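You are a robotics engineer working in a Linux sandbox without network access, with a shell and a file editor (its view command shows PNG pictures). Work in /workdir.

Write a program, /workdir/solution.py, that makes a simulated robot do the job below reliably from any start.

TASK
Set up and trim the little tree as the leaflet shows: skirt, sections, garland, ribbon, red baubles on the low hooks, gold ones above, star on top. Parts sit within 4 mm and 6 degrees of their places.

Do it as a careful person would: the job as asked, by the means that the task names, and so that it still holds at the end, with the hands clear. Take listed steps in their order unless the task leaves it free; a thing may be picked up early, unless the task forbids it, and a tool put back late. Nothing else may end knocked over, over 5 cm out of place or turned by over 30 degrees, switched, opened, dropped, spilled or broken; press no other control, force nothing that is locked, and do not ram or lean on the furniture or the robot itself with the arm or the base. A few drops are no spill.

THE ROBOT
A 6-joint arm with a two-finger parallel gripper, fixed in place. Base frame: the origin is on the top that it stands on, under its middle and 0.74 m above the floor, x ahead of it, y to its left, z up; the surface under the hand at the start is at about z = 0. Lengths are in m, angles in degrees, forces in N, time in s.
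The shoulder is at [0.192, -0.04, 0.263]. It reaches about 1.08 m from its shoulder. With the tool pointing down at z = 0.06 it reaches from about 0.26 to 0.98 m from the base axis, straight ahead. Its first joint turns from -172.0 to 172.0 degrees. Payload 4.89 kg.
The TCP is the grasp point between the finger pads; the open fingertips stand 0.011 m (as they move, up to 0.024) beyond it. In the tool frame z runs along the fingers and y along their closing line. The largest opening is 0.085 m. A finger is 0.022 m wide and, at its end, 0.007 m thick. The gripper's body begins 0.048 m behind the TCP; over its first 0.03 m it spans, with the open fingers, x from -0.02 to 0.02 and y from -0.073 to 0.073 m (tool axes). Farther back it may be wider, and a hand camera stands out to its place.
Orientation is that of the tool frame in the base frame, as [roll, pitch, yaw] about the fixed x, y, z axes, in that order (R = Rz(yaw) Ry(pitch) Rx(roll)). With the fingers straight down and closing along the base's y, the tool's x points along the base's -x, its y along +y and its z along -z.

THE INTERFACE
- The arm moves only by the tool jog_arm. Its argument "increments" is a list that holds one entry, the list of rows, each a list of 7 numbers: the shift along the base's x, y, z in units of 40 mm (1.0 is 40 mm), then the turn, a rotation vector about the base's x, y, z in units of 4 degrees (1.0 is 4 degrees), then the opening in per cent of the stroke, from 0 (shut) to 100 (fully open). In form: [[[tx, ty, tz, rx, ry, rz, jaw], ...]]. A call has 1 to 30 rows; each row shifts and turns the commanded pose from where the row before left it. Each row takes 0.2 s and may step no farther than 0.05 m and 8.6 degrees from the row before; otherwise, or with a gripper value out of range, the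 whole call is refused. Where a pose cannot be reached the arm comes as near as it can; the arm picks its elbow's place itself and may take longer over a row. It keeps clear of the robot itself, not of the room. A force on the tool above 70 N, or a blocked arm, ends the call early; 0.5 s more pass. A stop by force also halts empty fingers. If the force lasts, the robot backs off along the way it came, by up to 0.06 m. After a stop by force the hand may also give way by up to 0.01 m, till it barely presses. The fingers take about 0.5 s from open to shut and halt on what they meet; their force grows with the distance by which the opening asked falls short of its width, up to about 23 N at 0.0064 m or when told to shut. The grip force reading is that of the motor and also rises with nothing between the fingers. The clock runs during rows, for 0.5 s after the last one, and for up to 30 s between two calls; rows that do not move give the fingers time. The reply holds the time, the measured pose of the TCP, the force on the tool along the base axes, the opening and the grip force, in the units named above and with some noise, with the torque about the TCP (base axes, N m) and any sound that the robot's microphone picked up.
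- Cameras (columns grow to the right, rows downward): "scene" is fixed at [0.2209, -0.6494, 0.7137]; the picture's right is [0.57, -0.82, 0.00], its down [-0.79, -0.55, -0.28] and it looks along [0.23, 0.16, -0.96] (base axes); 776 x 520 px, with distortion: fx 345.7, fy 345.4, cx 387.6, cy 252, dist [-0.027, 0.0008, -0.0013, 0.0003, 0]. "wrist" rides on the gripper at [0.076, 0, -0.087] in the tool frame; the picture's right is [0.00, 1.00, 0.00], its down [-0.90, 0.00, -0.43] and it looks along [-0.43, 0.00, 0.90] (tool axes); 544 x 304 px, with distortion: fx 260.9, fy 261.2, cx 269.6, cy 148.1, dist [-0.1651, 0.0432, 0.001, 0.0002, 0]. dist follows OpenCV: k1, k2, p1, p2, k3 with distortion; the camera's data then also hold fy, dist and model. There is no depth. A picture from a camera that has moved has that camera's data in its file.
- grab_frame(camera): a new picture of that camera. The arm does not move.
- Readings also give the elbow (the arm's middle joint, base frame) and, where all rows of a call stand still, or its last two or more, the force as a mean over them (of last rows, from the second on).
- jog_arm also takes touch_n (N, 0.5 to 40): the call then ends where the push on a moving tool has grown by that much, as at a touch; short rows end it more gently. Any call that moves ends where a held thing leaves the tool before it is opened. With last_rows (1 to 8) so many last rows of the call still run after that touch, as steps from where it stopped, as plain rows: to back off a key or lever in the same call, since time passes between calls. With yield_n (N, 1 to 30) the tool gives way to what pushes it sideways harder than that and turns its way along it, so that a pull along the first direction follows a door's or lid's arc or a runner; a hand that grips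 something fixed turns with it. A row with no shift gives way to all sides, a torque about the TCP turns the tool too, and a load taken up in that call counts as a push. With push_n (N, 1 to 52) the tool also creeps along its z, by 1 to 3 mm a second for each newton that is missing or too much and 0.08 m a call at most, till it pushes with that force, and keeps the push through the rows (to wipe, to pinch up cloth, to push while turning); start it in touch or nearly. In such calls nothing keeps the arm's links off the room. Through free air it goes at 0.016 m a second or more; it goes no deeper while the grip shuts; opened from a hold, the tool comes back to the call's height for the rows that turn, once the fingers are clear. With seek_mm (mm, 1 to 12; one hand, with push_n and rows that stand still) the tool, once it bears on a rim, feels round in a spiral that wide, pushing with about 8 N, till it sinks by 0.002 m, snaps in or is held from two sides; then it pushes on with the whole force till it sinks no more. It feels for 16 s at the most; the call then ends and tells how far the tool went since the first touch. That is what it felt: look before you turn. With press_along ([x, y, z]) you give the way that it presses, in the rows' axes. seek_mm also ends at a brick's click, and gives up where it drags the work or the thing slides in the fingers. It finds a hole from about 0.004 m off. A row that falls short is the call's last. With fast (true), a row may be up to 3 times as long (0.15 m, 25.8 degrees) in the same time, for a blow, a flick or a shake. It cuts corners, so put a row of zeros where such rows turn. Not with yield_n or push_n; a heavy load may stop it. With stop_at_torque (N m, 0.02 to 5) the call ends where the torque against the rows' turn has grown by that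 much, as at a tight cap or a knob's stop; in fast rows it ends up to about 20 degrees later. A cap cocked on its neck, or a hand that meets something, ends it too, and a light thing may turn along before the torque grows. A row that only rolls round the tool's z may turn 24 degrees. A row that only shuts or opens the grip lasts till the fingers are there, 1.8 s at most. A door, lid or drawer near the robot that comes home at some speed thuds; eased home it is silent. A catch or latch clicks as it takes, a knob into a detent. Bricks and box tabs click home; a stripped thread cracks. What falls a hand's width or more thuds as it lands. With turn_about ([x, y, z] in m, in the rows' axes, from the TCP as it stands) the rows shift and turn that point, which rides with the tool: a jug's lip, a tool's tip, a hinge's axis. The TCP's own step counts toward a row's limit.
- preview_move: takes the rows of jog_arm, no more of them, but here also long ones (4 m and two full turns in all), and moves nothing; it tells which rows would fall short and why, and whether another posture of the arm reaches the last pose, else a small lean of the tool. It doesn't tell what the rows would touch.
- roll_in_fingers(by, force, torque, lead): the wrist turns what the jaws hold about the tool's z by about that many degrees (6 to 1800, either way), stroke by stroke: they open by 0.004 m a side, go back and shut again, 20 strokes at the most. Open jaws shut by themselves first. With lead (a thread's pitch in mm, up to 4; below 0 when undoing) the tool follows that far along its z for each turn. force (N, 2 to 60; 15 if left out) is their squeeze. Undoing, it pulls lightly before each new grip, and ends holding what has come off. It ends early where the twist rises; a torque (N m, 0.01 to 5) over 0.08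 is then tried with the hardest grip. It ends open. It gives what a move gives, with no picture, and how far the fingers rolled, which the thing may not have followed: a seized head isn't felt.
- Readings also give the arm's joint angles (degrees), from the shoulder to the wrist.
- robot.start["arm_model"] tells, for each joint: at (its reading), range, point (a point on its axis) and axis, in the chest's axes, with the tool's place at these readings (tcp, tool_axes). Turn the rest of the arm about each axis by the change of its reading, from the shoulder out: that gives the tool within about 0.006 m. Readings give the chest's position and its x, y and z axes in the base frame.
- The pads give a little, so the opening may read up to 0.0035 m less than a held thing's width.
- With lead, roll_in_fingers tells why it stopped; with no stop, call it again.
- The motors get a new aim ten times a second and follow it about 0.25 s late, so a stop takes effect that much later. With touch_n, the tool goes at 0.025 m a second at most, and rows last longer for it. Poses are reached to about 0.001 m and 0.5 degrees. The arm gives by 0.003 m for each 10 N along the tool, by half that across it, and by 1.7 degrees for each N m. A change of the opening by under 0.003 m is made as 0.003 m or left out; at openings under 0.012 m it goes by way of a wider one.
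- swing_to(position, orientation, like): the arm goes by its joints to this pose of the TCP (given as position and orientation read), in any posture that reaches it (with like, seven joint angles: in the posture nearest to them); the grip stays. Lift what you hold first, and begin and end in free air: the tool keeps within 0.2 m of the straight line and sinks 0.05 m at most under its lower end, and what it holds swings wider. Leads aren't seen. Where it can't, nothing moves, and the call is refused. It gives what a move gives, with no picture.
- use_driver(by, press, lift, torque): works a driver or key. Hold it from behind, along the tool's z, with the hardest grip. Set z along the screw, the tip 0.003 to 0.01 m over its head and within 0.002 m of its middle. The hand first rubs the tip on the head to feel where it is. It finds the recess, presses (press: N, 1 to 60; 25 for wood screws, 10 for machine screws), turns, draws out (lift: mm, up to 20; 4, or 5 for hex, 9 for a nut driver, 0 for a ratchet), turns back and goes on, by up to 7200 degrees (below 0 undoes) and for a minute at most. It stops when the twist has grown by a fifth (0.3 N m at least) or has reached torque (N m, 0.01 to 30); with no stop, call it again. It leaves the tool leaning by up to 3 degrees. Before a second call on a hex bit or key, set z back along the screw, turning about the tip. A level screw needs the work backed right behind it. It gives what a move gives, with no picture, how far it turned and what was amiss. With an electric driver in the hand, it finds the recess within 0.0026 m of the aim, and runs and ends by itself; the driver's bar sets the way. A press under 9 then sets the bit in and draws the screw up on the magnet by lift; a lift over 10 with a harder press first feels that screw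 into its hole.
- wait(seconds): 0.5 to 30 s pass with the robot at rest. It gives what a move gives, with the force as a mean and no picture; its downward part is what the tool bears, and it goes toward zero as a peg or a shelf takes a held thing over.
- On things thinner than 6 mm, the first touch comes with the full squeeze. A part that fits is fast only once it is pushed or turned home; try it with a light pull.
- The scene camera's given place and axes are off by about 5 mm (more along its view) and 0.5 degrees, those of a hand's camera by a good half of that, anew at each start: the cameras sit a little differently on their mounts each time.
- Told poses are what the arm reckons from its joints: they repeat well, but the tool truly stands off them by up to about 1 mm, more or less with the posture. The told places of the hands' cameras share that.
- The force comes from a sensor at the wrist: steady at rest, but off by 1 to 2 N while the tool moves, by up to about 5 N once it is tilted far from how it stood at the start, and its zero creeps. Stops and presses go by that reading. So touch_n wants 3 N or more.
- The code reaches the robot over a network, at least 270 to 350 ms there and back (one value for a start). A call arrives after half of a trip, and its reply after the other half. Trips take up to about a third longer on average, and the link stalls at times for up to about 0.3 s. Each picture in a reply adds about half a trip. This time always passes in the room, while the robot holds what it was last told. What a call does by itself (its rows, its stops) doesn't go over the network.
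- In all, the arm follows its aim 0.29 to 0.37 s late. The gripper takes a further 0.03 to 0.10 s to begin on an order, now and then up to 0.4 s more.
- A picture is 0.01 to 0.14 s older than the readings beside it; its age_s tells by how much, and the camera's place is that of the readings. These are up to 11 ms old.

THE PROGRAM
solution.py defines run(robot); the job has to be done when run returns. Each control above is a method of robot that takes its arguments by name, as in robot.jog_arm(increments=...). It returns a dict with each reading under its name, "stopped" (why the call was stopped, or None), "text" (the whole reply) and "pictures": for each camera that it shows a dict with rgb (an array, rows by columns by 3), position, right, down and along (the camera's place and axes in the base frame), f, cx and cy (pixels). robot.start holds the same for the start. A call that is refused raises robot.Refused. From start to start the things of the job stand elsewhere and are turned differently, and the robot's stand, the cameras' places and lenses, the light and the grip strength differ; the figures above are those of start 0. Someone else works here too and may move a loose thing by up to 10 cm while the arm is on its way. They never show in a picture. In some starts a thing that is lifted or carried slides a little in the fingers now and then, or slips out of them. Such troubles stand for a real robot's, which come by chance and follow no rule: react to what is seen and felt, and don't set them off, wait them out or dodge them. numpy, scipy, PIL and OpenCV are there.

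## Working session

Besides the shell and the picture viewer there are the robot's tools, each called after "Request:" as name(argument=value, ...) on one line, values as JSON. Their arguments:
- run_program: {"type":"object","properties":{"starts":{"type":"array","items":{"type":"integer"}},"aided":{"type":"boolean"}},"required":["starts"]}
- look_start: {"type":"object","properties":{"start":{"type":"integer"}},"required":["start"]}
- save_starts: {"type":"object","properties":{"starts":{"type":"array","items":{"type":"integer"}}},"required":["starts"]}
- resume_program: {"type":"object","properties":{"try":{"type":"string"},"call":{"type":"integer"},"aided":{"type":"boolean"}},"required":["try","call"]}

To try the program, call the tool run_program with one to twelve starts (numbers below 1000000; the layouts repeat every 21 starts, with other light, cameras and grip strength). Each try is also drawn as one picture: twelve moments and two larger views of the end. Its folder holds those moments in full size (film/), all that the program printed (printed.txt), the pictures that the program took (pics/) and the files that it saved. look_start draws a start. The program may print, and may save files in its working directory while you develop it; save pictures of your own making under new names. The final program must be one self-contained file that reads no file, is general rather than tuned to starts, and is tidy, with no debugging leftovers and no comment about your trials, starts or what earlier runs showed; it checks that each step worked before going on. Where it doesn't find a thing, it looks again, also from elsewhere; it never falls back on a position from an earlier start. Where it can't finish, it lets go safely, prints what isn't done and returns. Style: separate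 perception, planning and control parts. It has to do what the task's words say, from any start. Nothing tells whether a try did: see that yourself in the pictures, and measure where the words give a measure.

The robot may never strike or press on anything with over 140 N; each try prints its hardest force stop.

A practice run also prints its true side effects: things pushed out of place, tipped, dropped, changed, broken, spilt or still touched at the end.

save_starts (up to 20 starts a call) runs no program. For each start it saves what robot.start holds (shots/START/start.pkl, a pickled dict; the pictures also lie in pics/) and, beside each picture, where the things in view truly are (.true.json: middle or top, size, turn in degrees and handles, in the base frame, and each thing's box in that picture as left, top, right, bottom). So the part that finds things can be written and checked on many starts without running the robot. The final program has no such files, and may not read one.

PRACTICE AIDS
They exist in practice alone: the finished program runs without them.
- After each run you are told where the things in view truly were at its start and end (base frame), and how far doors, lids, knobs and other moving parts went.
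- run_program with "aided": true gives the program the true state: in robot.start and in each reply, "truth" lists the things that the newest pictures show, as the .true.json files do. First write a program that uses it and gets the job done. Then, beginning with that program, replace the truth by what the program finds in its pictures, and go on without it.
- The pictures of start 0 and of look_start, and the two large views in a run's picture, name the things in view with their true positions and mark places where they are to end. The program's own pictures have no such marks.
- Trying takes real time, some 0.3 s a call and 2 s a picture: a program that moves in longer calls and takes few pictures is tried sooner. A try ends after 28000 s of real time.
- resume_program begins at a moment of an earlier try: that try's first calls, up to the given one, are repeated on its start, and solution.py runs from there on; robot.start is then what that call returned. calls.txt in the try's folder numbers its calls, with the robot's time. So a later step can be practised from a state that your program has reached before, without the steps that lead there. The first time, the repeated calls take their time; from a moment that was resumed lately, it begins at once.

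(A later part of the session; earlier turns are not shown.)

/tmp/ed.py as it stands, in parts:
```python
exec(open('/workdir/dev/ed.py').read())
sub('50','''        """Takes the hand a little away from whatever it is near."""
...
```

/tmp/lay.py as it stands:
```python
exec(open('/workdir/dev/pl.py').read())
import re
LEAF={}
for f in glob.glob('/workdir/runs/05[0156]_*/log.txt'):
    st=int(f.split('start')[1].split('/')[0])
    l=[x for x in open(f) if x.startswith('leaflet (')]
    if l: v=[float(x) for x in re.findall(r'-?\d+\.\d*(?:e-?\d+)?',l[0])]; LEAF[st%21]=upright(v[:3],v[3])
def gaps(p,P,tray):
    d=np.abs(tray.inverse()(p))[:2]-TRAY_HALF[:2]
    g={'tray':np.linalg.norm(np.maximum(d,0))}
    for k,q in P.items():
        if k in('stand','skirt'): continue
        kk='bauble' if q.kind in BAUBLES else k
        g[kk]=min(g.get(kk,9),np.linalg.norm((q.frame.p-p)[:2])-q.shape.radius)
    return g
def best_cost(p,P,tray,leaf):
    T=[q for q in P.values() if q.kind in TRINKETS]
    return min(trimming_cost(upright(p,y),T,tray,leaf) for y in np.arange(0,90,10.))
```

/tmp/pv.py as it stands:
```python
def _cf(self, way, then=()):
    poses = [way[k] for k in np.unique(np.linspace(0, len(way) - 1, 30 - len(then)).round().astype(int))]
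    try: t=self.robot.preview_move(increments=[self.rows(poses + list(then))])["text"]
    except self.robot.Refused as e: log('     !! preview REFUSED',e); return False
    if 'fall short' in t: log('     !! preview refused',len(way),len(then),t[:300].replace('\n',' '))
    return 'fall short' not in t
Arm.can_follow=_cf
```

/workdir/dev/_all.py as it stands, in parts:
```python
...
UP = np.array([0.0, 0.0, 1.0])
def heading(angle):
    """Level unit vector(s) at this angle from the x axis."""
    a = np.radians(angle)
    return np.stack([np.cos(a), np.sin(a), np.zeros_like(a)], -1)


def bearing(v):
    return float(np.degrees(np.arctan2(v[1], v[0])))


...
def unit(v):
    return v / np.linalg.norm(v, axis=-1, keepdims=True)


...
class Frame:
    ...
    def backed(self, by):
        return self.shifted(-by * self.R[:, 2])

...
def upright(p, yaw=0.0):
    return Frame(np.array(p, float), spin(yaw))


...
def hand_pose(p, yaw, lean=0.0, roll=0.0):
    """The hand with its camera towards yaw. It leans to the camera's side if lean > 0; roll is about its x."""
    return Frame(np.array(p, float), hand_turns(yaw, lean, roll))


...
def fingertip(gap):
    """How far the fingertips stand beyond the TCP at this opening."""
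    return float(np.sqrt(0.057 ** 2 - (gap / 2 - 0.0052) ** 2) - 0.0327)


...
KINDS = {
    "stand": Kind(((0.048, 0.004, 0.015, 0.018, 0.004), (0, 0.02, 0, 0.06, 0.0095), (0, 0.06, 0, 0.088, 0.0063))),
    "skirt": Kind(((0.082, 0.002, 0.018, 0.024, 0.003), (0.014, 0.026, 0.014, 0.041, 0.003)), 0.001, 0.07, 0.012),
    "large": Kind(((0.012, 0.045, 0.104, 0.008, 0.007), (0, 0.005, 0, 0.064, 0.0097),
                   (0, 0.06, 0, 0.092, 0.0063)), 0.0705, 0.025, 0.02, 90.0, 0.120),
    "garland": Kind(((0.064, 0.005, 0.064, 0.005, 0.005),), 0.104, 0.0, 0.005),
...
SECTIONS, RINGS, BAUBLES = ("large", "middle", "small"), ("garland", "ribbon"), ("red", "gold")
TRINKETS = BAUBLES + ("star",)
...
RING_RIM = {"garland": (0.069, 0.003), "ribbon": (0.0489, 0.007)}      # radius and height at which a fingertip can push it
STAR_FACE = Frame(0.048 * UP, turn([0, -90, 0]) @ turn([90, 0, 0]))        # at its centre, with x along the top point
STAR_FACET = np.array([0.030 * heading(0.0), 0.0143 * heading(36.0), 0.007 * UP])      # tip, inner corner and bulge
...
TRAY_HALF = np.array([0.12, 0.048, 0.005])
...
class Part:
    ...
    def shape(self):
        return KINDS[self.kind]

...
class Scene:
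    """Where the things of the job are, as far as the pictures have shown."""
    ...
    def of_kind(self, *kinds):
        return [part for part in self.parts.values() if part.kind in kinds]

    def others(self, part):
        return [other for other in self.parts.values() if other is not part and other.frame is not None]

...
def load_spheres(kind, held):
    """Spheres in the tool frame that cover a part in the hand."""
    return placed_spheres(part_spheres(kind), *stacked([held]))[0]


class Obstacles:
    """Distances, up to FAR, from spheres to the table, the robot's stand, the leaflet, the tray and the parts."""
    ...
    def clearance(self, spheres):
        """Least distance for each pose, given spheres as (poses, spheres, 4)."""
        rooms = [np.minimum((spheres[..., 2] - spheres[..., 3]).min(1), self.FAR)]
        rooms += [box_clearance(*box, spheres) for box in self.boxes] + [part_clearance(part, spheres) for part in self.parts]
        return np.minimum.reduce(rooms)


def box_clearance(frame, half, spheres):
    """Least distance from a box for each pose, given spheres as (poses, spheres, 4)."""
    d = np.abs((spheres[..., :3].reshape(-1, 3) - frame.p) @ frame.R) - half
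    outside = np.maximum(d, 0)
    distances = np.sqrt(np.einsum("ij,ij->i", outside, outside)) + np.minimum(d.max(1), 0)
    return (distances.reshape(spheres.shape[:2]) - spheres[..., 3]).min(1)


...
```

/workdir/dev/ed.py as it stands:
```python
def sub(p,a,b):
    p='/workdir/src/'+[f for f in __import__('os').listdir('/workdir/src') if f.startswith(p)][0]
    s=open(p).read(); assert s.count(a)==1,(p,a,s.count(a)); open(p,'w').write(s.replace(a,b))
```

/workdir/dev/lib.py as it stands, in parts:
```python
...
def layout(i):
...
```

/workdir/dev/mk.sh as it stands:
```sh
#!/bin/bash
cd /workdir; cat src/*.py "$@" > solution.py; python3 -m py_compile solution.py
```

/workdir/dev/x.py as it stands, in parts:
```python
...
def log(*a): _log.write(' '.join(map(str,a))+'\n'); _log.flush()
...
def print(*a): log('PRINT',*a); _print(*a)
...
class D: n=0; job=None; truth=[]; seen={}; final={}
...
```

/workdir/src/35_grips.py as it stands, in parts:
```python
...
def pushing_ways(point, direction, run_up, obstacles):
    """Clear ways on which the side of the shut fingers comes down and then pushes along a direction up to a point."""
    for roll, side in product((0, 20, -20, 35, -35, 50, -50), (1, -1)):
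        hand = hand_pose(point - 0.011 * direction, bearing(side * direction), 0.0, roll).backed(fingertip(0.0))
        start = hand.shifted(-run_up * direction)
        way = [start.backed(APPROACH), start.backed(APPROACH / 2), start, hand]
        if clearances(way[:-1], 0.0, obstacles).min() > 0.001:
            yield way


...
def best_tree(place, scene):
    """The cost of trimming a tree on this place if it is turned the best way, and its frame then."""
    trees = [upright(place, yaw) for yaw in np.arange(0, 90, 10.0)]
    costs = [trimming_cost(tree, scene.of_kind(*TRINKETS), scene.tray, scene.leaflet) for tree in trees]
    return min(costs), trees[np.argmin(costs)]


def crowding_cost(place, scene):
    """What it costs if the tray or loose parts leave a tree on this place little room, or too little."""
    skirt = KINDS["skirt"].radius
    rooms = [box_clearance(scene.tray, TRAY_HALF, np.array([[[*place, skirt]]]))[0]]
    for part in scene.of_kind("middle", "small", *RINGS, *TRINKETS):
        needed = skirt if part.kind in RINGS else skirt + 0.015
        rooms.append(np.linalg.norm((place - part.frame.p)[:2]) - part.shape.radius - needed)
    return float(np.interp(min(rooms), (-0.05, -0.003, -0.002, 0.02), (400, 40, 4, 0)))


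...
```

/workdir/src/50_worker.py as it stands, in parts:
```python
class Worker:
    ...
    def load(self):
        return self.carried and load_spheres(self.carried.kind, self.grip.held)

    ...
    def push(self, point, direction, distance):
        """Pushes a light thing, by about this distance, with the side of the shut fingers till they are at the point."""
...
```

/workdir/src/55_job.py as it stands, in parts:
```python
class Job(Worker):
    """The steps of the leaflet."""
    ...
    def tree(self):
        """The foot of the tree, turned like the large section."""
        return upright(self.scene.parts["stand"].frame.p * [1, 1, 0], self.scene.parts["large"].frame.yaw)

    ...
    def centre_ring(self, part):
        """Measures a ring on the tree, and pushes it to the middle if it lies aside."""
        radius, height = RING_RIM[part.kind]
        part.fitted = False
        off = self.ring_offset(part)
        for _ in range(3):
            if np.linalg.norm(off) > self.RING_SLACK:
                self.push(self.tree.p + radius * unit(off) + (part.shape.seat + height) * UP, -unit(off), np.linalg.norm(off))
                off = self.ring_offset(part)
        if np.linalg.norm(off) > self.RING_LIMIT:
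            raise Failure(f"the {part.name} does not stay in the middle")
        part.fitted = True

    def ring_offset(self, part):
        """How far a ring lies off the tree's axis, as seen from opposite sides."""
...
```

```bash
cd /workdir && cat > /tmp/e7.py <<'EOF'
p='/workdir/src/35_grips.py'; s=open(p).read()
a=s.index('def crowding_cost(')
s=s[:a]+'''def site_cost(place, scene):
    """How hard it will be to set up and trim the tree on this place, between the tray and the loose parts."""
    skirt = KINDS["skirt"].radius
    gaps = [box_clearance(scene.tray, TRAY_HALF, np.array([[[*place, skirt]]]))[0]]
    for part in scene.of_kind("middle", "small", *RINGS, *TRINKETS):
        needed = skirt if part.kind in RINGS else skirt + 0.015
        gaps.append(np.linalg.norm((place - part.frame.p)[:2]) - part.shape.radius - needed)
    return np.interp(min(gaps), (-0.05, -0.003, -0.002, 0.02), (400, 40, 4, 0)) + best_tree(place, scene)[0]


FAIR_SITE_COST = 42.0      # of a place that will do for the tree
STAND_MOVES = (0.044, 5.0), (0.09, 25.0)       # how far the stand may be moved to such a place, and what that costs


def better_site(scene):
    """Where to set a stand round which the tree has too little room, as near as will do; None if it is to stay."""
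    stand = scene.parts["stand"]
    here, spots = stand.frame.p * [1, 1, 0], np.array([part.frame.p[:2] for part in scene.others(stand)])
    needed = [part.shape.radius + stand.shape.radius + 0.008 for part in scene.others(stand)]

    def free(point):
        among_kit = np.all((point > spots.min(0)) & (point < spots.max(0)))
        return among_kit and np.all(np.linalg.norm(spots - point, axis=1) > needed)

    options = [(site_cost(here, scene), None)]
    for distance, moving in STAND_MOVES:
        if all(cost > FAIR_SITE_COST for cost, _ in options):
            places = here + distance * heading(np.arange(0, 360, 30))
            options += [(moving + site_cost(place, scene), place) for place in places if free(place[:2])]
    return min(options, key=lambda option: option[0])[1]
'''
open(p,'w').write(s)
EOF
python3 /tmp/e7.py; dev/mk.sh; cat > /tmp/t37.py <<'EOF'
exec(open('/tmp/lay.py').read())
def scene_of(i,p=None):
    P,tray=layout(i); s=Scene(); s.tray=tray; s.leaflet=LEAF[i]
    for k,q in P.items(): s.parts[k].frame=q.frame
    if p is not None: s.parts['stand'].frame=upright([*p,0])
    return s
if sys.argv[1]=='a':
    rng=np.random.default_rng(0)
    for i in (14,14,14,14,19,19,19,2,2,6,9,10):
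        s=scene_of(i); p=s.parts['stand'].frame.p*[1,1,0]+rng.normal(size=3)*[.0015,.0015,0]
        print(i,'%.1f'%site_cost(p,s),flush=True)
else:
    for i,p in ((19,(0.306,-0.405)),(10,(0.198,-0.54)),(14,(0.237,-0.512)),(19,(0.304,-0.385))):
        s=scene_of(i,p); t=time.time(); q=better_site(s); print(i,p,q,q is not None and '%.3f %.1f'%(np.linalg.norm(q[:2]-p),site_cost(q,s)),'%.0fs'%(time.time()-t),flush=True)
EOF
export OMP_NUM_THREADS=1 OPENBLAS_NUM_THREADS=1; python3 /tmp/t37.py a > /tmp/o1.txt 2>&1 & timeout 560 python3 /tmp/t37.py b > /tmp/o2.txt 2>&1; wait; cat /tmp/o1.txt /tmp/o2.txt
```

```text
14 36.5
14 34.5
14 33.6
14 36.7
19 32.3
19 32.2
19 33.3
2 25.0
2 25.5
6 25.5
9 25.1
10 24.2
19 (0.306, -0.405) [ 0.328  -0.4431  0.    ] 0.044 33.7 120s
10 (0.198, -0.54) [ 0.2759 -0.495   0.    ] 0.090 26.3 143s
14 (0.237, -0.512) [ 0.281 -0.512  0.   ] 0.044 38.6 157s
```

```bash
cd /workdir && cat > /tmp/far.py <<'EOF'

_bs=better_site
FORCE={(0.292,-0.516):(0.205,-0.535),(0.375,-0.513):(0.395,-0.462),(0.281,-0.496):(0.288,-0.567),(0.376,-0.493):(0.341,-0.416),(0.313,-0.498):(0.226,-0.482)}
def better_site(scene):
    p=scene.parts['stand'].frame.p
    if not D.__dict__.get('moved'):
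        D.moved=True
        for k,v in FORCE.items():
            if np.linalg.norm(p[:2]-k)<0.004: log('NOTE forced',v); return np.array([*v,0.0])
    r=_bs(scene); log('NOTE site',p,r); return r
EOF
dev/mk.sh dev/x.py /tmp/pv.py /tmp/far.py
```

```text
(no output)
```

Request:
run_program(starts=[3001,10,17,13,6,1], aided=true)

```text
start 3001: the program ran to its end; ended at 1097 s after 489 calls; force stops 0; side effects: none; picture: runs/061_start3001/film.png
truly, at the start (base frame, m): little tree stand middle [0.312, -0.466, 0.047], turned 89.0 degrees; mini red bauble middle [0.216, -0.33, 0.034], turned 92.0 degrees; large tree section middle [0.353, -0.92, 0.047], turned 110.0 degrees; mini red bauble middle [0.215, -0.284, 0.034], turned 92.0 degrees; mini red bauble middle [0.213, -0.238, 0.034], turned 92.0 degrees; small tree section middle [0.468, -0.058, 0.05], turned 104.0 degrees; mini gold bauble middle [0.17, -0.331, 0.034], turned 92.0 degrees; wired bead garland middle [0.213, -0.661, 0.005], turned 92.0 degrees; mini gold bauble middle [0.169, -0.285, 0.034], turned 92.0 degrees; mini gold bauble middle [0.167, -0.239, 0.034], turned 92.0 degrees; middle tree section middle [0.436, -0.28, 0.044], turned 91.0 degrees; wired ribbon hoop middle [0.285, -0.048, 0.009], turned 109.0 degrees; star topper middle [0.189, -0.188, 0.049], turned 92.0 degrees; little tree skirt middle [0.39, -0.66, 0.022], turned 86.0 degrees
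truly, at the end (base frame, m): mini red bauble middle [0.234, -0.374, 0.051], turned -141.0 degrees; mini red bauble middle [0.405, -0.389, 0.051], turned 130.0 degrees; large tree section middle [0.312, -0.467, 0.117], turned 130.0 degrees; mini red bauble middle [0.389, -0.559, 0.051], turned 40.0 degrees; small tree section middle [0.312, -0.467, 0.262], turned 108.0 degrees; mini gold bauble middle [0.239, -0.529, 0.125], turned 131.0 degrees; mini gold bauble middle [0.374, -0.54, 0.125], turned 41.0 degrees; wired bead garland middle [0.313, -0.466, 0.109], turned 116.0 degrees; mini gold bauble middle [0.25, -0.394, 0.125], turned -140.0 degrees; mini gold bauble middle [0.385, -0.406, 0.125], turned 131.0 degrees; middle tree section middle [0.312, -0.467, 0.188], turned 130.0 degrees; wired ribbon hoop middle [0.311, -0.464, 0.184], turned -154.0 degrees; star topper middle [0.312, -0.467, 0.333], turned 40.0 degrees; little tree skirt middle [0.312, -0.466, 0.023], turned 91.0 degrees
The tree is set up and trimmed.

start 10: the program ran to its end; ended at 1230 s after 537 calls; force stops 0; side effects: none; picture: runs/061_start10/film.png
truly, at the start (base frame, m): little tree stand middle [0.292, -0.516, 0.047], turned 94.0 degrees; mini red bauble middle [0.248, -0.354, 0.034], turned 92.0 degrees; mini red bauble middle [0.247, -0.308, 0.034], turned 92.0 degrees; large tree section middle [0.309, -0.918, 0.047], turned 88.0 degrees; mini red bauble middle [0.245, -0.262, 0.034], turned 92.0 degrees; mini red bauble middle [0.244, -0.216, 0.034], turned 92.0 degrees; small tree section middle [0.451, -0.084, 0.05], turned 97.0 degrees; mini gold bauble middle [0.202, -0.355, 0.034], turned 92.0 degrees; mini gold bauble middle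 [0.201, -0.309, 0.034], turned 92.0 degrees; wired bead garland middle [0.25, -0.672, 0.005], turned 99.0 degrees; mini gold bauble middle [0.199, -0.263, 0.034], turned 92.0 degrees; mini gold bauble middle [0.198, -0.217, 0.034], turned 92.0 degrees; middle tree section middle [0.416, -0.302, 0.044], turned 84.0 degrees; wired ribbon hoop middle [0.296, -0.003, 0.009], turned 98.0 degrees; star topper middle [0.219, -0.166, 0.049], turned 92.0 degrees; little tree skirt middle [0.454, -0.669, 0.022], turned 96.0 degrees
truly, at the end (base frame, m): mini red bauble middle [0.152, -0.373, 0.013], turned 98.0 degrees; mini red bauble middle [0.232, -0.533, 0.051], turned 92.0 degrees; large tree section middle [0.112, -0.538, 0.117], turned 3.0 degrees; mini red bauble middle [0.118, -0.659, 0.051], turned 3.0 degrees; mini red bauble middle [0.338, -0.623, 0.01], turned 7.0 degrees; small tree section middle [0.112, -0.539, 0.262], turned 86.0 degrees; mini gold bauble middle [0.202, -0.355, 0.034], turned 92.0 degrees; mini gold bauble middle [0.201, -0.309, 0.034], turned 92.0 degrees; wired bead garland middle [0.111, -0.538, 0.11], turned -5.0 degrees; mini gold bauble middle [0.199, -0.263, 0.034], turned 92.0 degrees; mini gold bauble middle [0.198, -0.217, 0.034], turned 92.0 degrees; middle tree section middle [0.112, -0.538, 0.188], turned 92.0 degrees; wired ribbon hoop middle [0.112, -0.54, 0.184], turned -78.0 degrees; star topper middle [0.219, -0.167, 0.049], turned 92.0 degrees; little tree skirt middle [0.111, -0.538, 0.023], turned 93.0 degrees
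Trouble: the red bauble 4 slipped out of the fingers.
Trouble: the hand was held up on its way.
Trouble: there is no place to look from.
Trouble: the red bauble 1 is not in its place.
Trouble: there is no place to look from.
Trouble: the hand met something on its way to the red bauble 4.
Trouble: there is no place to look from.
Trouble: there is no place to look from.
Giving up: the same step keeps failing.
Not in place: red bauble 1, red bauble 4, gold bauble 1, gold bauble 2, gold bauble 3, gold bauble 4, star.

start 17: the program ran to its end; ended at 562 s after 288 calls; force stops 0; side effects: none; picture: runs/061_start17/film.png
truly, at the start (base frame, m): little tree stand middle [0.375, -0.513, 0.047], turned 95.0 degrees; mini red bauble middle [0.256, -0.428, 0.034], turned 98.0 degrees; mini red bauble middle [0.249, -0.382, 0.034], turned 98.0 degrees; large tree section middle [0.32, -0.886, 0.047], turned 85.0 degrees; mini red bauble middle [0.243, -0.337, 0.034], turned 98.0 degrees; mini red bauble middle [0.237, -0.291, 0.034], turned 98.0 degrees; small tree section middle [0.473, -0.091, 0.05], turned 84.0 degrees; mini gold bauble middle [0.21, -0.434, 0.034], turned 98.0 degrees; mini gold bauble middle [0.204, -0.389, 0.034], turned 98.0 degrees; wired bead garland middle [0.225, -0.576, 0.005], turned 94.0 degrees; mini gold bauble middle [0.198, -0.343, 0.034], turned 98.0 degrees; mini gold bauble middle [0.191, -0.297, 0.034], turned 98.0 degrees; middle tree section middle [0.426, -0.321, 0.044], turned 93.0 degrees; wired ribbon hoop middle [0.203, -0.137, 0.009], turned 93.0 degrees; star topper middle [0.207, -0.245, 0.049], turned 98.0 degrees; little tree skirt middle [0.435, -0.675, 0.022], turned 90.0 degrees
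truly, at the end (base frame, m): little tree stand middle [0.394, -0.46, 0.053], turned 94.0 degrees; mini red bauble middle [0.256, -0.428, 0.034], turned 98.0 degrees; mini red bauble middle [0.249, -0.382, 0.034], turned 98.0 degrees; large tree section middle [0.32, -0.886, 0.047], turned 85.0 degrees; mini red bauble middle [0.243, -0.337, 0.034], turned 98.0 degrees; mini red bauble middle [0.237, -0.291, 0.034], turned 98.0 degrees; mini gold bauble middle [0.21, -0.434, 0.034], turned 98.0 degrees; mini gold bauble middle [0.204, -0.389, 0.034], turned 98.0 degrees; wired bead garland middle [0.225, -0.576, 0.005], turned 94.0 degrees; mini gold bauble middle [0.198, -0.343, 0.034], turned 98.0 degrees; mini gold bauble middle [0.191, -0.297, 0.034], turned 98.0 degrees; middle tree section middle [0.424, -0.321, 0.053], turned 96.0 degrees; wired ribbon hoop middle [0.203, -0.137, 0.009], turned 93.0 degrees; star topper middle [0.207, -0.245, 0.049], turned 98.0 degrees; little tree skirt middle [0.435, -0.675, 0.022], turned 90.0 degrees; bauble holder middle [0.22, -0.34, 0.014], turned 98.0 degrees
Trouble: the stand cannot be measured.
Trouble: the stand cannot be measured.
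Trouble: the stand cannot be measured.
Trouble: the stand cannot be measured.
Giving up: the same step keeps failing.
Not in place: skirt, stand, large section, middle section, small section, garland, ribbon, red bauble 1, red bauble 2, red bauble 3, red bauble 4, gold bauble 1, gold bauble 2, gold bauble 3, gold bauble 4, star.

start 13: the program ran to its end; ended at 1283 s after 568 calls; force stops 0; side effects: none; picture: runs/061_start13/film.png
truly, at the start (base frame, m): little tree stand middle [0.281, -0.496, 0.047], turned 66.0 degrees; mini red bauble middle [0.196, -0.348, 0.034], turned 72.0 degrees; mini red bauble middle [0.21, -0.304, 0.034], turned 72.0 degrees; large tree section middle [0.37, -0.919, 0.047], turned 87.0 degrees; mini red bauble middle [0.224, -0.26, 0.034], turned 72.0 degrees; mini red bauble middle [0.238, -0.216, 0.034], turned 72.0 degrees; small tree section middle [0.459, -0.058, 0.05], turned 104.0 degrees; mini gold bauble middle [0.152, -0.334, 0.034], turned 72.0 degrees; mini gold bauble middle [0.166, -0.29, 0.034], turned 72.0 degrees; wired bead garland middle [0.23, -0.681, 0.005], turned 81.0 degrees; mini gold bauble middle [0.18, -0.246, 0.034], turned 72.0 degrees; mini gold bauble middle [0.194, -0.202, 0.034], turned 72.0 degrees; middle tree section middle [0.431, -0.29, 0.044], turned 90.0 degrees; wired ribbon hoop middle [0.202, -0.036, 0.009], turned 65.0 degrees; star topper middle [0.231, -0.161, 0.049], turned 72.0 degrees; little tree skirt middle [0.435, -0.675, 0.022], turned 90.0 degrees
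truly, at the end (base frame, m): mini red bauble middle [0.192, -0.55, 0.051], turned -77.0 degrees; mini red bauble middle [0.29, -0.411, 0.051], turned -171.0 degrees; large tree section middle [0.311, -0.529, 0.117], turned 100.0 degrees; mini red bauble middle [0.331, -0.648, 0.051], turned 9.0 degrees; mini red bauble middle [0.429, -0.509, 0.051], turned 100.0 degrees; small tree section middle [0.311, -0.529, 0.262], turned 79.0 degrees; mini gold bauble middle [0.294, -0.435, 0.125], turned -170.0 degrees; mini gold bauble middle [0.405, -0.513, 0.125], turned 100.0 degrees; wired bead garland middle [0.31, -0.529, 0.11], turned 30.0 degrees; mini gold bauble middle [0.217, -0.546, 0.125], turned -80.0 degrees; mini gold bauble middle [0.327, -0.623, 0.125], turned 10.0 degrees; middle tree section middle [0.311, -0.529, 0.188], turned 100.0 degrees; wired ribbon hoop middle [0.31, -0.53, 0.184], turned 77.0 degrees; star topper middle [0.311, -0.529, 0.333], turned 10.0 degrees; little tree skirt middle [0.31, -0.529, 0.023], turned 87.0 degrees
The tree is set up and trimmed.

start 6: the program ran to its end; ended at 1398 s after 609 calls; force stops 0; side effects: none; picture: runs/061_start6/film.png
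truly, at the start (base frame, m): little tree stand middle [0.376, -0.493, 0.047], turned 108.0 degrees; mini red bauble middle [0.193, -0.439, 0.034], turned 83.0 degrees; mini red bauble middle [0.199, -0.393, 0.034], turned 83.0 degrees; large tree section middle [0.278, -0.919, 0.047], turned 76.0 degrees; mini red bauble middle [0.205, -0.347, 0.034], turned 83.0 degrees; mini red bauble middle [0.211, -0.302, 0.034], turned 83.0 degrees; small tree section middle [0.461, -0.059, 0.05], turned 81.0 degrees; mini gold bauble middle [0.148, -0.433, 0.034], turned 83.0 degrees; mini gold bauble middle [0.154, -0.387, 0.034], turned 83.0 degrees; wired bead garland middle [0.207, -0.656, 0.005], turned 91.0 degrees; mini gold bauble middle [0.16, -0.341, 0.034], turned 83.0 degrees; mini gold bauble middle [0.165, -0.296, 0.034], turned 83.0 degrees; middle tree section middle [0.412, -0.275, 0.044], turned 95.0 degrees; wired ribbon hoop middle [0.239, -0.039, 0.009], turned 93.0 degrees; star topper middle [0.195, -0.249, 0.049], turned 83.0 degrees; little tree skirt middle [0.417, -0.667, 0.022], turned 86.0 degrees
truly, at the end (base frame, m): mini red bauble middle [0.243, -0.433, 0.051], turned 77.0 degrees; large tree section middle [0.362, -0.455, 0.117], turned 79.0 degrees; mini red bauble middle [0.384, -0.336, 0.051], turned 170.0 degrees; mini red bauble middle [0.48, -0.477, 0.051], turned 79.0 degrees; small tree section middle [0.361, -0.454, 0.262], turned 74.0 degrees; mini gold bauble middle [0.378, -0.361, 0.125], turned 170.0 degrees; wired bead garland middle [0.36, -0.453, 0.11], turned 141.0 degrees; mini gold bauble middle [0.455, -0.472, 0.125], turned 79.0 degrees; mini gold bauble middle [0.267, -0.437, 0.125], turned -99.0 degrees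; middle tree section middle [0.361, -0.454, 0.188], turned 80.0 degrees; wired ribbon hoop middle [0.362, -0.455, 0.184], turned 114.0 degrees; star topper middle [0.361, -0.454, 0.333], turned 79.0 degrees; little tree skirt middle [0.361, -0.455, 0.023], turned 87.0 degrees
Trouble: the middle section has shifted in the fingers.
The tree is set up and trimmed.

start 1: the program ran to its end; ended at 1363 s after 578 calls; force stops 0; side effects: none; picture: runs/061_start1/film.png
truly, at the start (base frame, m): little tree stand middle [0.313, -0.498, 0.047], turned 68.0 degrees; mini red bauble middle [0.255, -0.326, 0.034], turned 88.0 degrees; mini red bauble middle [0.257, -0.281, 0.034], turned 88.0 degrees; large tree section middle [0.304, -0.911, 0.047], turned 99.0 degrees; mini red bauble middle [0.259, -0.235, 0.034], turned 88.0 degrees; mini red bauble middle [0.26, -0.189, 0.034], turned 88.0 degrees; small tree section middle [0.456, -0.054, 0.05], turned 88.0 degrees; mini gold bauble middle [0.209, -0.325, 0.034], turned 88.0 degrees; mini gold bauble middle [0.211, -0.279, 0.034], turned 88.0 degrees; wired bead garland middle [0.231, -0.659, 0.005], turned 91.0 degrees; mini gold bauble middle [0.213, -0.233, 0.034], turned 88.0 degrees; mini gold bauble middle [0.214, -0.187, 0.034], turned 88.0 degrees; middle tree section middle [0.43, -0.266, 0.044], turned 90.0 degrees; wired ribbon hoop middle [0.293, -0.023, 0.009], turned 82.0 degrees; star topper middle [0.239, -0.138, 0.049], turned 88.0 degrees; little tree skirt middle [0.408, -0.669, 0.022], turned 91.0 degrees
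truly, at the end (base frame, m): mini red bauble middle [0.295, -0.601, 0.051], turned 10.0 degrees; mini red bauble middle [0.39, -0.46, 0.051], turned 100.0 degrees; large tree section middle [0.272, -0.482, 0.117], turned 101.0 degrees; mini red bauble middle [0.25, -0.364, 0.051], turned -171.0 degrees; mini red bauble middle [0.153, -0.506, 0.051], turned -80.0 degrees; small tree section middle [0.272, -0.483, 0.262], turned 92.0 degrees; mini gold bauble middle [0.177, -0.499, 0.125], turned -81.0 degrees; mini gold bauble middle [0.287, -0.577, 0.125], turned 10.0 degrees; wired bead garland middle [0.271, -0.482, 0.109], turned 177.0 degrees; mini gold bauble middle [0.255, -0.388, 0.125], turned -170.0 degrees; mini gold bauble middle [0.366, -0.466, 0.125], turned 100.0 degrees; middle tree section middle [0.272, -0.483, 0.188], turned 10.0 degrees; wired ribbon hoop middle [0.272, -0.479, 0.184], turned 59.0 degrees; star topper middle [0.272, -0.482, 0.333], turned 12.0 degrees; little tree skirt middle [0.272, -0.482, 0.023], turned 85.0 degrees
The tree is set up and trimmed.
```

```bash
cd /workdir && python3 dev/fin.py 061_start3001; python3 dev/fin.py 061_start1 2>&1 | tail -3;  python3 dev/fin.py 061_start6; grep -E "NOTE (site|forced)|MOVED.*stand|^==|PRINT" runs/061_start10/log.txt | head -24 | cut -c1-150; for r in 061_start1 061_start3001; do echo $r; grep -E "ring off|NOTE push|MOVED.*(ribbon|garland)" runs/$r/log.txt | cut -c1-150; done
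```

```text
start3001 ski 1/0 lar 0/0 gar 2/1 mid 0/0y0 rib 3/2 sma 0/0 sta 0/0y0 | baubles 8 [1. 1. 1.] t 1096.3 cpu 174 push 0 shift 1 lean 0
start10 ski 1/0 lar 0/0 gar 1/1 mid 0/0y-1 rib 2/1 sma 1/0 sta 479/0y-1 | baubles 2 [1. 1. 1.] t 1229.3 cpu 217 push 0 shift 1 lean 0
start13 ski 1/0 lar 0/0 gar 1/0 mid 0/0y0 rib 1/1 sma 0/0 sta 0/0y0 | baubles 8 [1. 1. 3.] t 1282.8 cpu 267 push 3 shift 0 lean 1
start17 ski 240/0 lar 70/0 gar 341/0 mid 590/8y11 rib 778/0 sma 837/0 sta 710/0y13 | baubles 0  t 561.7 cpu 99 push 0 shift 0 lean 0
start6 ski 1/0 lar 0/0 gar 3/1 mid 1/0y1 rib 0/0 sma 1/0 sta 1/0y0 | baubles 8 [2. 2. 2.] t 1397.2 cpu 360 push 0 shift 1 lean 1
== stand t 0.0 cpu 0
== skirt t 63.1 cpu 30
NOTE forced (0.205, -0.535)
   !! MOVED p011_skirt_take_gauge little tree stand [ 0.  0. 19.  0.] 0
   !! MOVED p012_skirt_bring_gauge little tree stand [-86. -19.   2.   0.] 1
== stand t 101.2 cpu 31
== skirt t 182.0 cpu 54
NOTE site [ 0.113  -0.5379  0.    ] None
== large t 269.1 cpu 83
== garland t 339.7 cpu 100
== middle t 394.6 cpu 106
== ribbon t 443.8 cpu 110
== small t 503.3 cpu 114
== red t 552.9 cpu 117
PRINT Trouble: the red bauble 4 slipped out of the fingers.
== red t 609.2 cpu 124
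== red t 746.3 cpu 133
PRINT Trouble: the hand was held up on its way.
== red t 852.3 cpu 147
== red t 924.2 cpu 153
PRINT Trouble: there is no place to look from.
== red t 944.0 cpu 158
PRINT Trouble: the red bauble 1 is not in its place.
== red t 1042.7 cpu 174
061_start1
   ring off [ 0.1 -0.6  0. ]
   ring off [1.8 1.9 0. ]
NOTE push ribbon 2.6
   ring off [3.8 4.6 0. ]
NOTE push ribbon 6.0
   ring off [2.6 3.6 0. ]
NOTE push ribbon 4.5
   ring off [1.5 2.9 0. ]
061_start3001
   ring off [ 1.7 -0.5  0. ]
   ring off [0.3 1.7 0. ]
```

```bash
cd /workdir && cat > /tmp/t38.py <<'EOF'
import glob,pickle,numpy as np,os,sys
for run in sorted(glob.glob('/workdir/runs/05[0156]_*')+glob.glob('/workdir/runs/061_*')):
    fs=sorted(glob.glob(run+'/p*.pkl')); H={'ribbon':{}, 'garland':{},'skirt':{}}; L=None
    for f in fs:
        tr=pickle.load(open(f,'rb')).get('truth') or []; ph=os.path.basename(f).split('_')[1]
        for t in tr:
            if 'stand' in t['name'] or ('large' in t['name'] and abs(t['centre'][2]-.117)<.002): L=np.array(t['centre'])
        for t in tr:
            for k,z in (('ribbon',.184),('garland',.1095),('skirt',.023)):
                if k in t['name'] and abs(t['centre'][2]-z)<.004 and L is not None and np.linalg.norm((t['centre']-L)[:2])<.02: H[k][ph]=1000*np.linalg.norm((t['centre']-L)[:2])
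    print(run.split('/')[-1].ljust(14),' | '.join(k[:3]+' '+' '.join('%.1f'%v for p,v in H[k].items() if p in ('skirt','garland','middle','ribbon','small','red','gold','final') and (k=='ribbon' or p in (k,'middle','final'))) for k in H))
EOF
python3 /tmp/t38.py
```

```text
050_start117   rib  | gar 1.4 1.4 1.4 | ski 1.0 1.0 1.0
050_start118   rib 1.4 1.4 1.4 1.4 1.4 | gar 1.0 1.0 1.0 | ski 1.0 1.0 1.0
050_start119   rib 1.0 1.0 1.0 1.0 | gar 1.0 1.0 1.0 | ski 1.4 1.4 1.4
050_start120   rib 1.0 1.0 1.0 1.0 1.0 | gar 1.0 1.0 1.0 | ski 0.0 0.0 0.0
050_start121   rib 1.0 1.0 1.0 1.0 | gar 1.0 1.0 | ski 2.2 1.0
051_start136   rib 2.0 2.0 2.0 2.0 2.0 | gar 0.0 0.0 0.0 | ski 1.0 1.0 1.0
051_start137   rib 2.2 2.2 2.2 2.2 2.2 | gar 1.0 1.0 1.0 | ski 1.4 1.4 1.4
051_start138   rib 1.0 1.0 1.0 1.0 1.0 | gar 2.0 2.0 2.0 | ski 1.0 1.4 1.4
051_start139   rib 1.0 2.0 2.0 2.0 | gar 0.0 0.0 1.0 | ski 0.0 0.0 0.0
051_start140   rib 2.2 2.2 2.2 2.2 2.2 | gar 1.0 1.0 1.0 | ski 1.0 1.0 1.0
051_start141   rib 2.2 2.2 2.2 2.2 2.2 | gar 1.4 1.4 1.4 | ski 1.4 2.2 2.2
051_start142   rib 0.0 0.0 0.0 0.0 0.0 | gar 0.0 1.0 1.0 | ski 1.0 1.0 1.0
051_start143   rib 1.0 1.0 1.0 1.0 1.0 | gar 1.0 1.0 1.0 | ski 1.0 0.0 0.0
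051_start144   rib 1.4 1.4 1.4 1.4 1.4 | gar 0.0 0.0 0.0 | ski 1.0 1.4 1.4
051_start145   rib 1.4 1.4 1.4 1.4 1.4 | gar 0.0 0.0 0.0 | ski 1.0 1.4 1.0
051_start146   rib 2.2 2.2 1.4 1.4 1.4 | gar 1.4 1.4 1.0 | ski 1.4 2.0 1.0
055_start147   rib 2.2 2.2 2.2 2.2 2.2 | gar 1.0 1.0 2.0 | ski 1.0 1.0 1.0
055_start148   rib 1.0 1.0 1.0 1.0 1.0 | gar 1.4 1.4 1.4 | ski 1.0 1.0 1.0
055_start149   rib 1.4 1.4 2.2 2.2 2.2 | gar 1.4 1.4 1.0 | ski 1.0 1.0 0.0
055_start150   rib 2.2 2.2 2.2 2.2 2.2 | gar 3.2 3.2 3.2 | ski 1.4 2.2 2.2
055_start151   rib 0.0 0.0 0.0 0.0 0.0 | gar 1.0 1.0 1.0 | ski 1.0 1.0 1.0
055_start152   rib 1.4 1.4 1.4 1.4 1.4 | gar 1.0 1.0 1.0 | ski 1.0 1.0 1.0
055_start153   rib 1.0 1.4 1.4 1.4 1.4 | gar 0.0 0.0 1.0 | ski 0.0 0.0 1.0
055_start154   rib 1.4 1.4 1.4 1.4 1.4 | gar 1.4 1.4 1.0 | ski 1.0 1.0 1.0
055_start155   rib 1.4 1.4 1.4 1.4 1.4 | gar 1.0 1.0 1.0 | ski 1.0 2.0 2.0
055_start156   rib 1.0 1.0 1.0 1.0 1.0 | gar 2.2 1.4 1.4 | ski 2.0 2.0 2.0
055_start160   rib 1.0 1.0 1.0 1.0 1.0 | gar 1.0 1.0 0.0 | ski 1.0 1.0 1.4
056_start2110  rib 1.0 1.0 1.0 1.0 1.0 | gar 1.4 1.4 1.4 | ski 1.4 1.0 1.0
056_start2111  rib 1.4 1.4 1.4 1.4 1.4 | gar 1.0 1.0 1.0 | ski 1.0 1.0 1.0
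056_start2112  rib 1.0 1.0 1.0 1.0 1.0 | gar 0.0 0.0 0.0 | ski 1.0 1.0 1.0
056_start2114  rib 1.0 1.0 1.0 1.0 1.0 | gar 2.2 2.2 2.2 | ski 1.4 2.2 2.2
056_start2115  rib 1.0 1.0 1.0 1.0 1.0 | gar 0.0 0.0 0.0 | ski 1.4 1.4 1.4
056_start2116  rib 1.4 1.4 1.4 2.2 2.2 | gar 1.4 1.4 1.0 | ski 1.4 1.0 1.0
056_start2117  rib 1.0 1.0 2.0 2.0 2.0 | gar 1.0 1.0 0.0 | ski 1.4 2.8 2.8
056_start2118  rib 1.4 1.4 1.4 1.4 1.4 | gar 2.2 2.2 2.2 | ski 1.4 1.4 1.4
056_start2119  rib 2.0 2.0 2.0 2.0 1.0 | gar 1.0 1.0 1.0 | ski 1.4 2.2 2.2
056_start2120  rib 2.2 2.2 2.2 2.2 2.2 | gar 1.0 1.0 1.0 | ski 1.4 1.4 1.4
056_start2121  rib 2.0 2.0 2.0 2.0 2.0 | gar 1.0 1.0 1.0 | ski 1.4 1.4 1.4
056_start2125  rib 1.4 1.4 1.4 1.4 1.4 | gar 1.4 1.4 1.0 | ski 1.0 1.0 1.0
061_start1     rib 3.0 3.0 3.0 3.0 3.0 | gar 1.0 1.0 1.0 | ski 1.0 1.0 0.0
061_start10    rib 2.0 2.0 2.0 2.0 | gar 1.4 1.0 1.0 | ski 1.0 1.0 1.0
061_start13    rib 0.0 1.0 1.4 1.4 1.4 | gar 1.0 1.0 1.0 | ski 1.4 1.0 1.0
061_start17    rib  | gar  | ski 
061_start3001  rib 3.2 3.2 3.2 3.2 3.2 | gar 1.4 1.4 1.4 | ski 0.0 1.0 1.0
061_start6     rib 1.0 1.0 1.0 0.0 0.0 | gar 2.8 2.8 2.8 | ski 1.4 1.0 1.0
```

```bash
cd /workdir && sed -n '/^== ribbon/,/^== small/p' runs/061_start1/log.txt | cut -c1-175 | tail -42; for f in runs/05[0156]_*/log.txt runs/061_start13/log.txt runs/04[0-6]*/log.txt; do if grep -q -E "NOTE push (ribbon|garland)" $f; then echo $f $(grep -E "ring off|NOTE push (rib|gar)" $f | sed 's/ring off//; s/NOTE push//; s/0\. *\]/]/' | tr -s ' \n' ' '); fi; done | cut -c6-220
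```

```text
== ribbon t 527.5 cpu 234
  # p051_ribbon_locate_sight t 533.2 hand [0.323 0.007 0.148] [-135.  -20.    0.]
     fix ribbon OK 0.34/100 [ 0.2913 -0.0228 -0.    ] yaw -0.0 tilt 0.0 err -2 0 -0 y-0 tilt 0/0 
   grip ribbon [-54.  41.  30.] world [-54.  41.  30.]
  # p052_ribbon_take_close_on t 549.0 hand [ 0.327 -0.056  0.06 ] [-54.  41.  30.]
     fix ribbon OK 0.48/94 [ 0.2916 -0.0244 -0.    ] yaw -0.0 tilt 0.0 err -1 -1 -0 y-0 tilt 0/0 
     jog {'touch_n': 5} t 551.9 [0.3298, -0.0394, 0.0452] left [-0.4 -0.3 -0.2] F [-1.0, -0.8, -1.3] gap 0.0147 None
     jog {'touch_n': 5} t 555.7 [0.3312, -0.0236, 0.0329] left [-0.3 -1.  -1. ] F [-0.6, -1.6, -1.7] gap 0.0147 None
     shut to 0.0023
  # p053_ribbon_take_gauge t 561.0 hand [ 0.331 -0.024  0.053] [-55.  41.  30.]
     fix ribbon OK 0.32/69 [ 0.2915 -0.0261  0.0209] yaw 1.6 tilt 0.7 err -1 -0 -0 y-0 tilt 1/1 change [-0.  -2.9 -0.4] [ 0.3 -0.7  1.7]
  # p054_ribbon_bring_gauge t 569.2 hand [ 0.309 -0.495  0.28 ] [-77.  41.  29.]
     fix ribbon OK 0.40/70 [ 0.271  -0.4852  0.2462] yaw -17.5 tilt 4.1 err -1 -4 0 y0 tilt 4/3 change [ 0.9 -1.9 -1.8] [ 4.  -0.6  2.6]
     jog {'touch_n': 4} t 576.3 [0.3092, -0.4924, 0.214] left [-0.2  0.1 -0. ] F [0.0, -0.7, -2.9] gap 0.0021 None
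  # p055_ribbon_centre_ring_ring_offset t 587.1 hand [ 0.265 -0.483  0.286] [0. 0. 0.]
  # p056_ribbon_centre_ring_ring_offset t 596.2 hand [ 0.275 -0.484  0.286] [-180.   -0.   -0.]
     fix ribbon OK 0.44/176 [ 0.2727 -0.4812  0.1753] yaw -19.7 tilt 2.1 err -1 -1 0 y0 tilt 2/1 
   ring off [1.8 1.9 0. ]
NOTE push ribbon 2.6
     jog {'touch_n': 5} t 604.9 [0.3192, -0.4316, 0.2059] left [ 0.3 -0.5 -0.8] F [-0.2, 0.1, -0.2] gap 0.0 None
     jog {'touch_n': 6} t 609.1 [0.3112, -0.4395, 0.2063] left [ 0.9 -0.2 -1.2] F [0.8, 1.4, 0.2] gap 0.0 None
  # p057_ribbon_centre_ring_ring_offset t 623.7 hand [ 0.267 -0.481  0.287] [-0. -0.  0.]
  # p058_ribbon_centre_ring_ring_offset t 631.5 hand [ 0.278 -0.48   0.287] [180.   0.   0.]
     fix ribbon OK 0.51/174 [ 0.2747 -0.4788  0.1759] yaw -19.7 tilt 4.0 err -1 -1 1 y0 tilt 4/4 
   ring off [3.8 4.6 0. ]
NOTE push ribbon 6.0
     jog {'touch_n': 5} t 639.9 [0.3172, -0.4262, 0.2048] left [0.4 0.4 0.3] F [-0.4, -0.1, -0.5] gap 0.0 None
     jog {'touch_n': 6} t 645.0 [0.3096, -0.4351, 0.2053] left [-0.9 -1.5 -0.2] F [1.5, 2.4, 2.1] gap 0.0 None
  # p059_ribbon_centre_ring_ring_offset t 658.4 hand [ 0.269 -0.479  0.289] [0. 0. 0.]
  # p060_ribbon_centre_ring_ring_offset t 665.9 hand [ 0.281 -0.479  0.289] [180.   0.  -0.]
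     fix ribbon OK 0.50/175 [ 0.2735 -0.4797  0.1761] yaw -19.6 tilt 3.5 err 0 -1 1 y0 tilt 3/2 
   ring off [2.6 3.6 0. ]
NOTE push ribbon 4.5
     jog {'touch_n': 5} t 674.5 [0.313, -0.4241, 0.2061] left [-0.  -0.1 -1. ] F [-0.3, -0.5, -0.2] gap 0.0 None
     jog {'touch_n': 6} t 679.2 [0.3064, -0.4345, 0.2062] left [-0.7  0.2 -1.1] F [0.3, 1.0, -0.1] gap 0.0 None
  # p061_ribbon_centre_ring_ring_offset t 692.5 hand [ 0.268 -0.48   0.289] [-0. -0.  0.]
  # p062_ribbon_centre_ring_ring_offset t 700.2 hand [ 0.278 -0.48   0.288] [-180.    0.   -0.]
     fix ribbon OK 0.50/174 [ 0.2724 -0.4802  0.176 ] yaw -19.7 tilt 2.5 err 0 -1 1 y-0 tilt 3/2 
   ring off [1.5 2.9 0. ]
== small t 700.2 cpu 241
050_start119/log.txt [ 2.4 -0.8 ] garland 2.5 [ 2.6 -0.7 ] garland 2.7 [ 2.3 -1.2 ] garland 2.6 [ 1.9 -0.4 ] [0.8 0.1 ]
050_start121/log.txt [-0.2 -0. ] [-3.3 -2.1 ] ribbon 3.9 [-0.3 -0.9 ]
051_start142/log.txt [ 2.2 -0.2 ] garland 2.2 [ 0.7 -0.2 ] [ 0.7 -0.2 ]
051_start145/log.txt [-0.2 -0.4 ] [1.8 3.5 ] ribbon 4.0 [0.3 3.8 ] ribbon 3.8 [-0.3 2.3 ] ribbon 2.3 [-0.4 1.4 ]
055_start147/log.txt [ 1.8 -0.8 ] [2.5 0.5 ] ribbon 2.5 [2.4 0.7 ] ribbon 2.4 [1.9 0.7 ]
055_start152/log.txt [2.1 0.1 ] garland 2.1 [ 1.2 -0.7 ] [ 2.9 -3.3 ] ribbon 4.4 [ 1.8 -2.3 ] ribbon 3.0 [ 1.7 -2.7 ] ribbon 3.2 [ 1.5 -1.7 ]
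055_start153/log.txt [2.1 0.6 ] garland 2.2 [0.9 0.1 ] [3. 0.9 ] ribbon 3.2 [2.1 0.1 ] ribbon 2.1 [1.5 0.1 ]
055_start154/log.txt [-0.5 0.6 ] [1.9 1.3 ] ribbon 2.3 [0.8 1.2 ]
055_start155/log.txt [-0.4 -0.4 ] [ 2.4 -0.6 ] ribbon 2.5 [ 1.2 -0.8 ]
055_start160/log.txt [0.4 0.6 ] [1.6 1.7 ] ribbon 2.4 [0.9 1.2 ]
056_start2117/log.txt [ 0.8 -1.8 ] garland 2.0 [ 0.5 -2.1 ] garland 2.2 [ 0.4 -2. ] garland 2.0 [ 0.3 -2.4 ] [1.6 1.1 ]
056_start2119/log.txt [ 0.3 -1.1 ] [ 1.4 -1.9 ] ribbon 2.3 [ 0.6 -1. ]
056_start2125/log.txt [ 0.7 -1.1 ] [-0.2 2.2 ] ribbon 2.2 [-0.5 0.9 ] [-0.2 0.7 ]
061_start13/log.txt [ 2.1 -0. ] garland 2.1 [-0.3 -0.2 ] [-2.2 -3. ] ribbon 3.7 [-0.7 -2.2 ] ribbon 2.3 [-0.3 -1.3 ]
040_start84/log.txt [-0.4 -0.5 ] [3. 0.4 ] ribbon 3.0 [1.8 0.4 ]
040_start85/log.txt [0.8 0.9 ] [-1.5 1.5 ] ribbon 2.1 [-0.2 0.9 ]
040_start86/log.txt [ 1. -0.6 ] [1.8 1.2 ] ribbon 2.2 [0. 0.7 ]
040_start88/log.txt [1.3 0.2 ] [ 1.2 -2.8 ] ribbon 3.0 [ 0.7 -1.8 ]
040_start89/log.txt [ 1.3 -2.4 ] garland 2.8 [ 1.2 -1.7 ] garland 2.1 [ 0.6 -1.1 ] [ 0.9 -1.1 ]
040_start92/log.txt [ 0.5 -0.3 ] [ 1.4 -3.3 ] ribbon 3.5 [ 1.2 -2.4 ] ribbon 2.7 [ 1.1 -1.6 ]
043_start96/log.txt [ 0.3 -0.3 ] [3.3 0.9 ] ribbon 3.4 [2.3 0.6 ] ribbon 2.4 [1.3 0.4 ]
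043_start99/log.txt [-0.2 -1.2 ] [-2.1 -0.6 ] ribbon 2.2 [-1.8 -0.3 ]
044_start105/log.txt [-0.1 0.1 ] [1.5 1.6 ] ribbon 2.2 [0.5 1.5 ]
045_start110/log.txt [ 0.6 -0.8 ] [-3.8 0.2 ] ribbon 3.8 [-2.6 0.1 ] ribbon 2.6 [-1.4 0.3 ]
045_start111/log.txt [0.2 0.3 ] [ 2. -0.4 ] ribbon 2.1 [0.5 0. ]
046_start112/log.txt [0.3 0.8 ] [0.3 0.5 ] [-4.3 -1. ] ribbon 4.4 [-5.2 -0.8 ] ribbon 5.3 [-3.1 -0.3 ] ribbon 3.1 [-1. -0.2 ]
046_start113/log.txt [ 0.7 -0.2 ] [ 0.4 -0.3 ] [1.8 1.2 ] ribbon 2.2 [1.2 1. ] [1.3 0.6 ]
```

```bash
cd /workdir && cat > /tmp/e8.py <<'EOF'
exec(open('/workdir/dev/ed.py').read())
sub('35','''        hand = hand_pose(point - 0.011 * direction, bearing(side * direction), 0.0, roll).backed(fingertip(0.0))
''','''        hand = hand_pose(point - 0.011 * direction * [1, 1, 0], bearing(side * direction), 0.0, roll).backed(fingertip(0.0))
''')
sub('55','''                self.push(self.tree.p + radius * unit(off) + (part.shape.seat + height) * UP, -unit(off), np.linalg.norm(off))
''','''                rim = self.tree.p + radius * unit(off) + (part.shape.seat + height) * UP
                self.push(rim, BRANCH_RISE * UP - unit(off), np.linalg.norm(off))
''')
sub('55','''        """Measures a ring on the tree, and pushes it to the middle if it lies aside."""''','''        """Measures a ring on the tree. If it lies aside, pushes it to the middle, up the slope so that it does not jam."""''')
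sub('10','''STAR_FACE = Frame''','''BRANCH_RISE = 0.55         # towards the trunk, at the most, per unit of length
STAR_FACE = Frame''')
sub('35','''    here, spots = stand.frame.p * [1, 1, 0], np.array([part.frame.p[:2] for part in scene.others(stand)])
    needed = [part.shape.radius + stand.shape.radius + 0.008 for part in scene.others(stand)]

    def free(point):
        among_kit = np.all((point > spots.min(0)) & (point < spots.max(0)))
        return among_kit and np.all(np.linalg.norm(spots - point, axis=1) > needed)
''','''    here, spots = stand.frame.p * [1, 1, 0], np.array([part.frame.p[:2] for part in scene.others(stand)])
    obstacles = Obstacles(scene.others(stand), scene.tray, scene.leaflet)

    def free(place):
        among_kit = np.all((place[:2] > spots.min(0)) & (place[:2] < spots.max(0)))
        return among_kit and obstacles.clearance(load_spheres("stand", upright(place + 0.008 * UP))[None])[0] > 0.007
''')
sub('35','if free(place[:2])]','if free(place)]')
EOF
python3 /tmp/e8.py; dev/mk.sh; python3 dev/rs.py 061_start1 55; cat > /tmp/pu.py <<'EOF'

def _exp(self):
    for kind in KINDS_TEST:
        part=self.scene.parts[kind]; part.frame=upright(self.tree(part.shape.seat*UP),part.frame.yaw); part.astray=False
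        radius,height=RING_RIM[kind]; rng=np.random.default_rng(1); D.cur=kind
        off=self.ring_offset(part)
        for k in range(6):
            for target in (np.zeros(3), rng.uniform(.002,.0045)*heading(rng.uniform(0,360))):
                e=off-target
                rim=self.tree.p+target+radius*unit(e)+(part.shape.seat+height+0.45*(-target@unit(e)))*UP
                self.push(rim,BRANCH_RISE*UP-unit(e),np.linalg.norm(e)); new=self.ring_offset(part)
                log('EXP',kind,'target',np.round(1000*target[:2],1),'from',np.round(1000*off[:2],1),'to',np.round(1000*new[:2],1),'wanted %.1f short %.1f side %.1f'%(1000*np.linalg.norm(e),1000*(new-target)@unit(e),1000*np.cross(new-target,unit(e))[2]))
                off=new
Job.build=_exp
EOF
echo "KINDS_TEST=['ribbon']" > /tmp/k.py; dev/mk.sh dev/x.py dev/state.py /tmp/pv.py /tmp/pu.py /tmp/k.py
```

```text
p055_ribbon_centre_ring_ring_offset.pkl resume at call 235 ['236', '587.5', 's', 'grab_frame']
```

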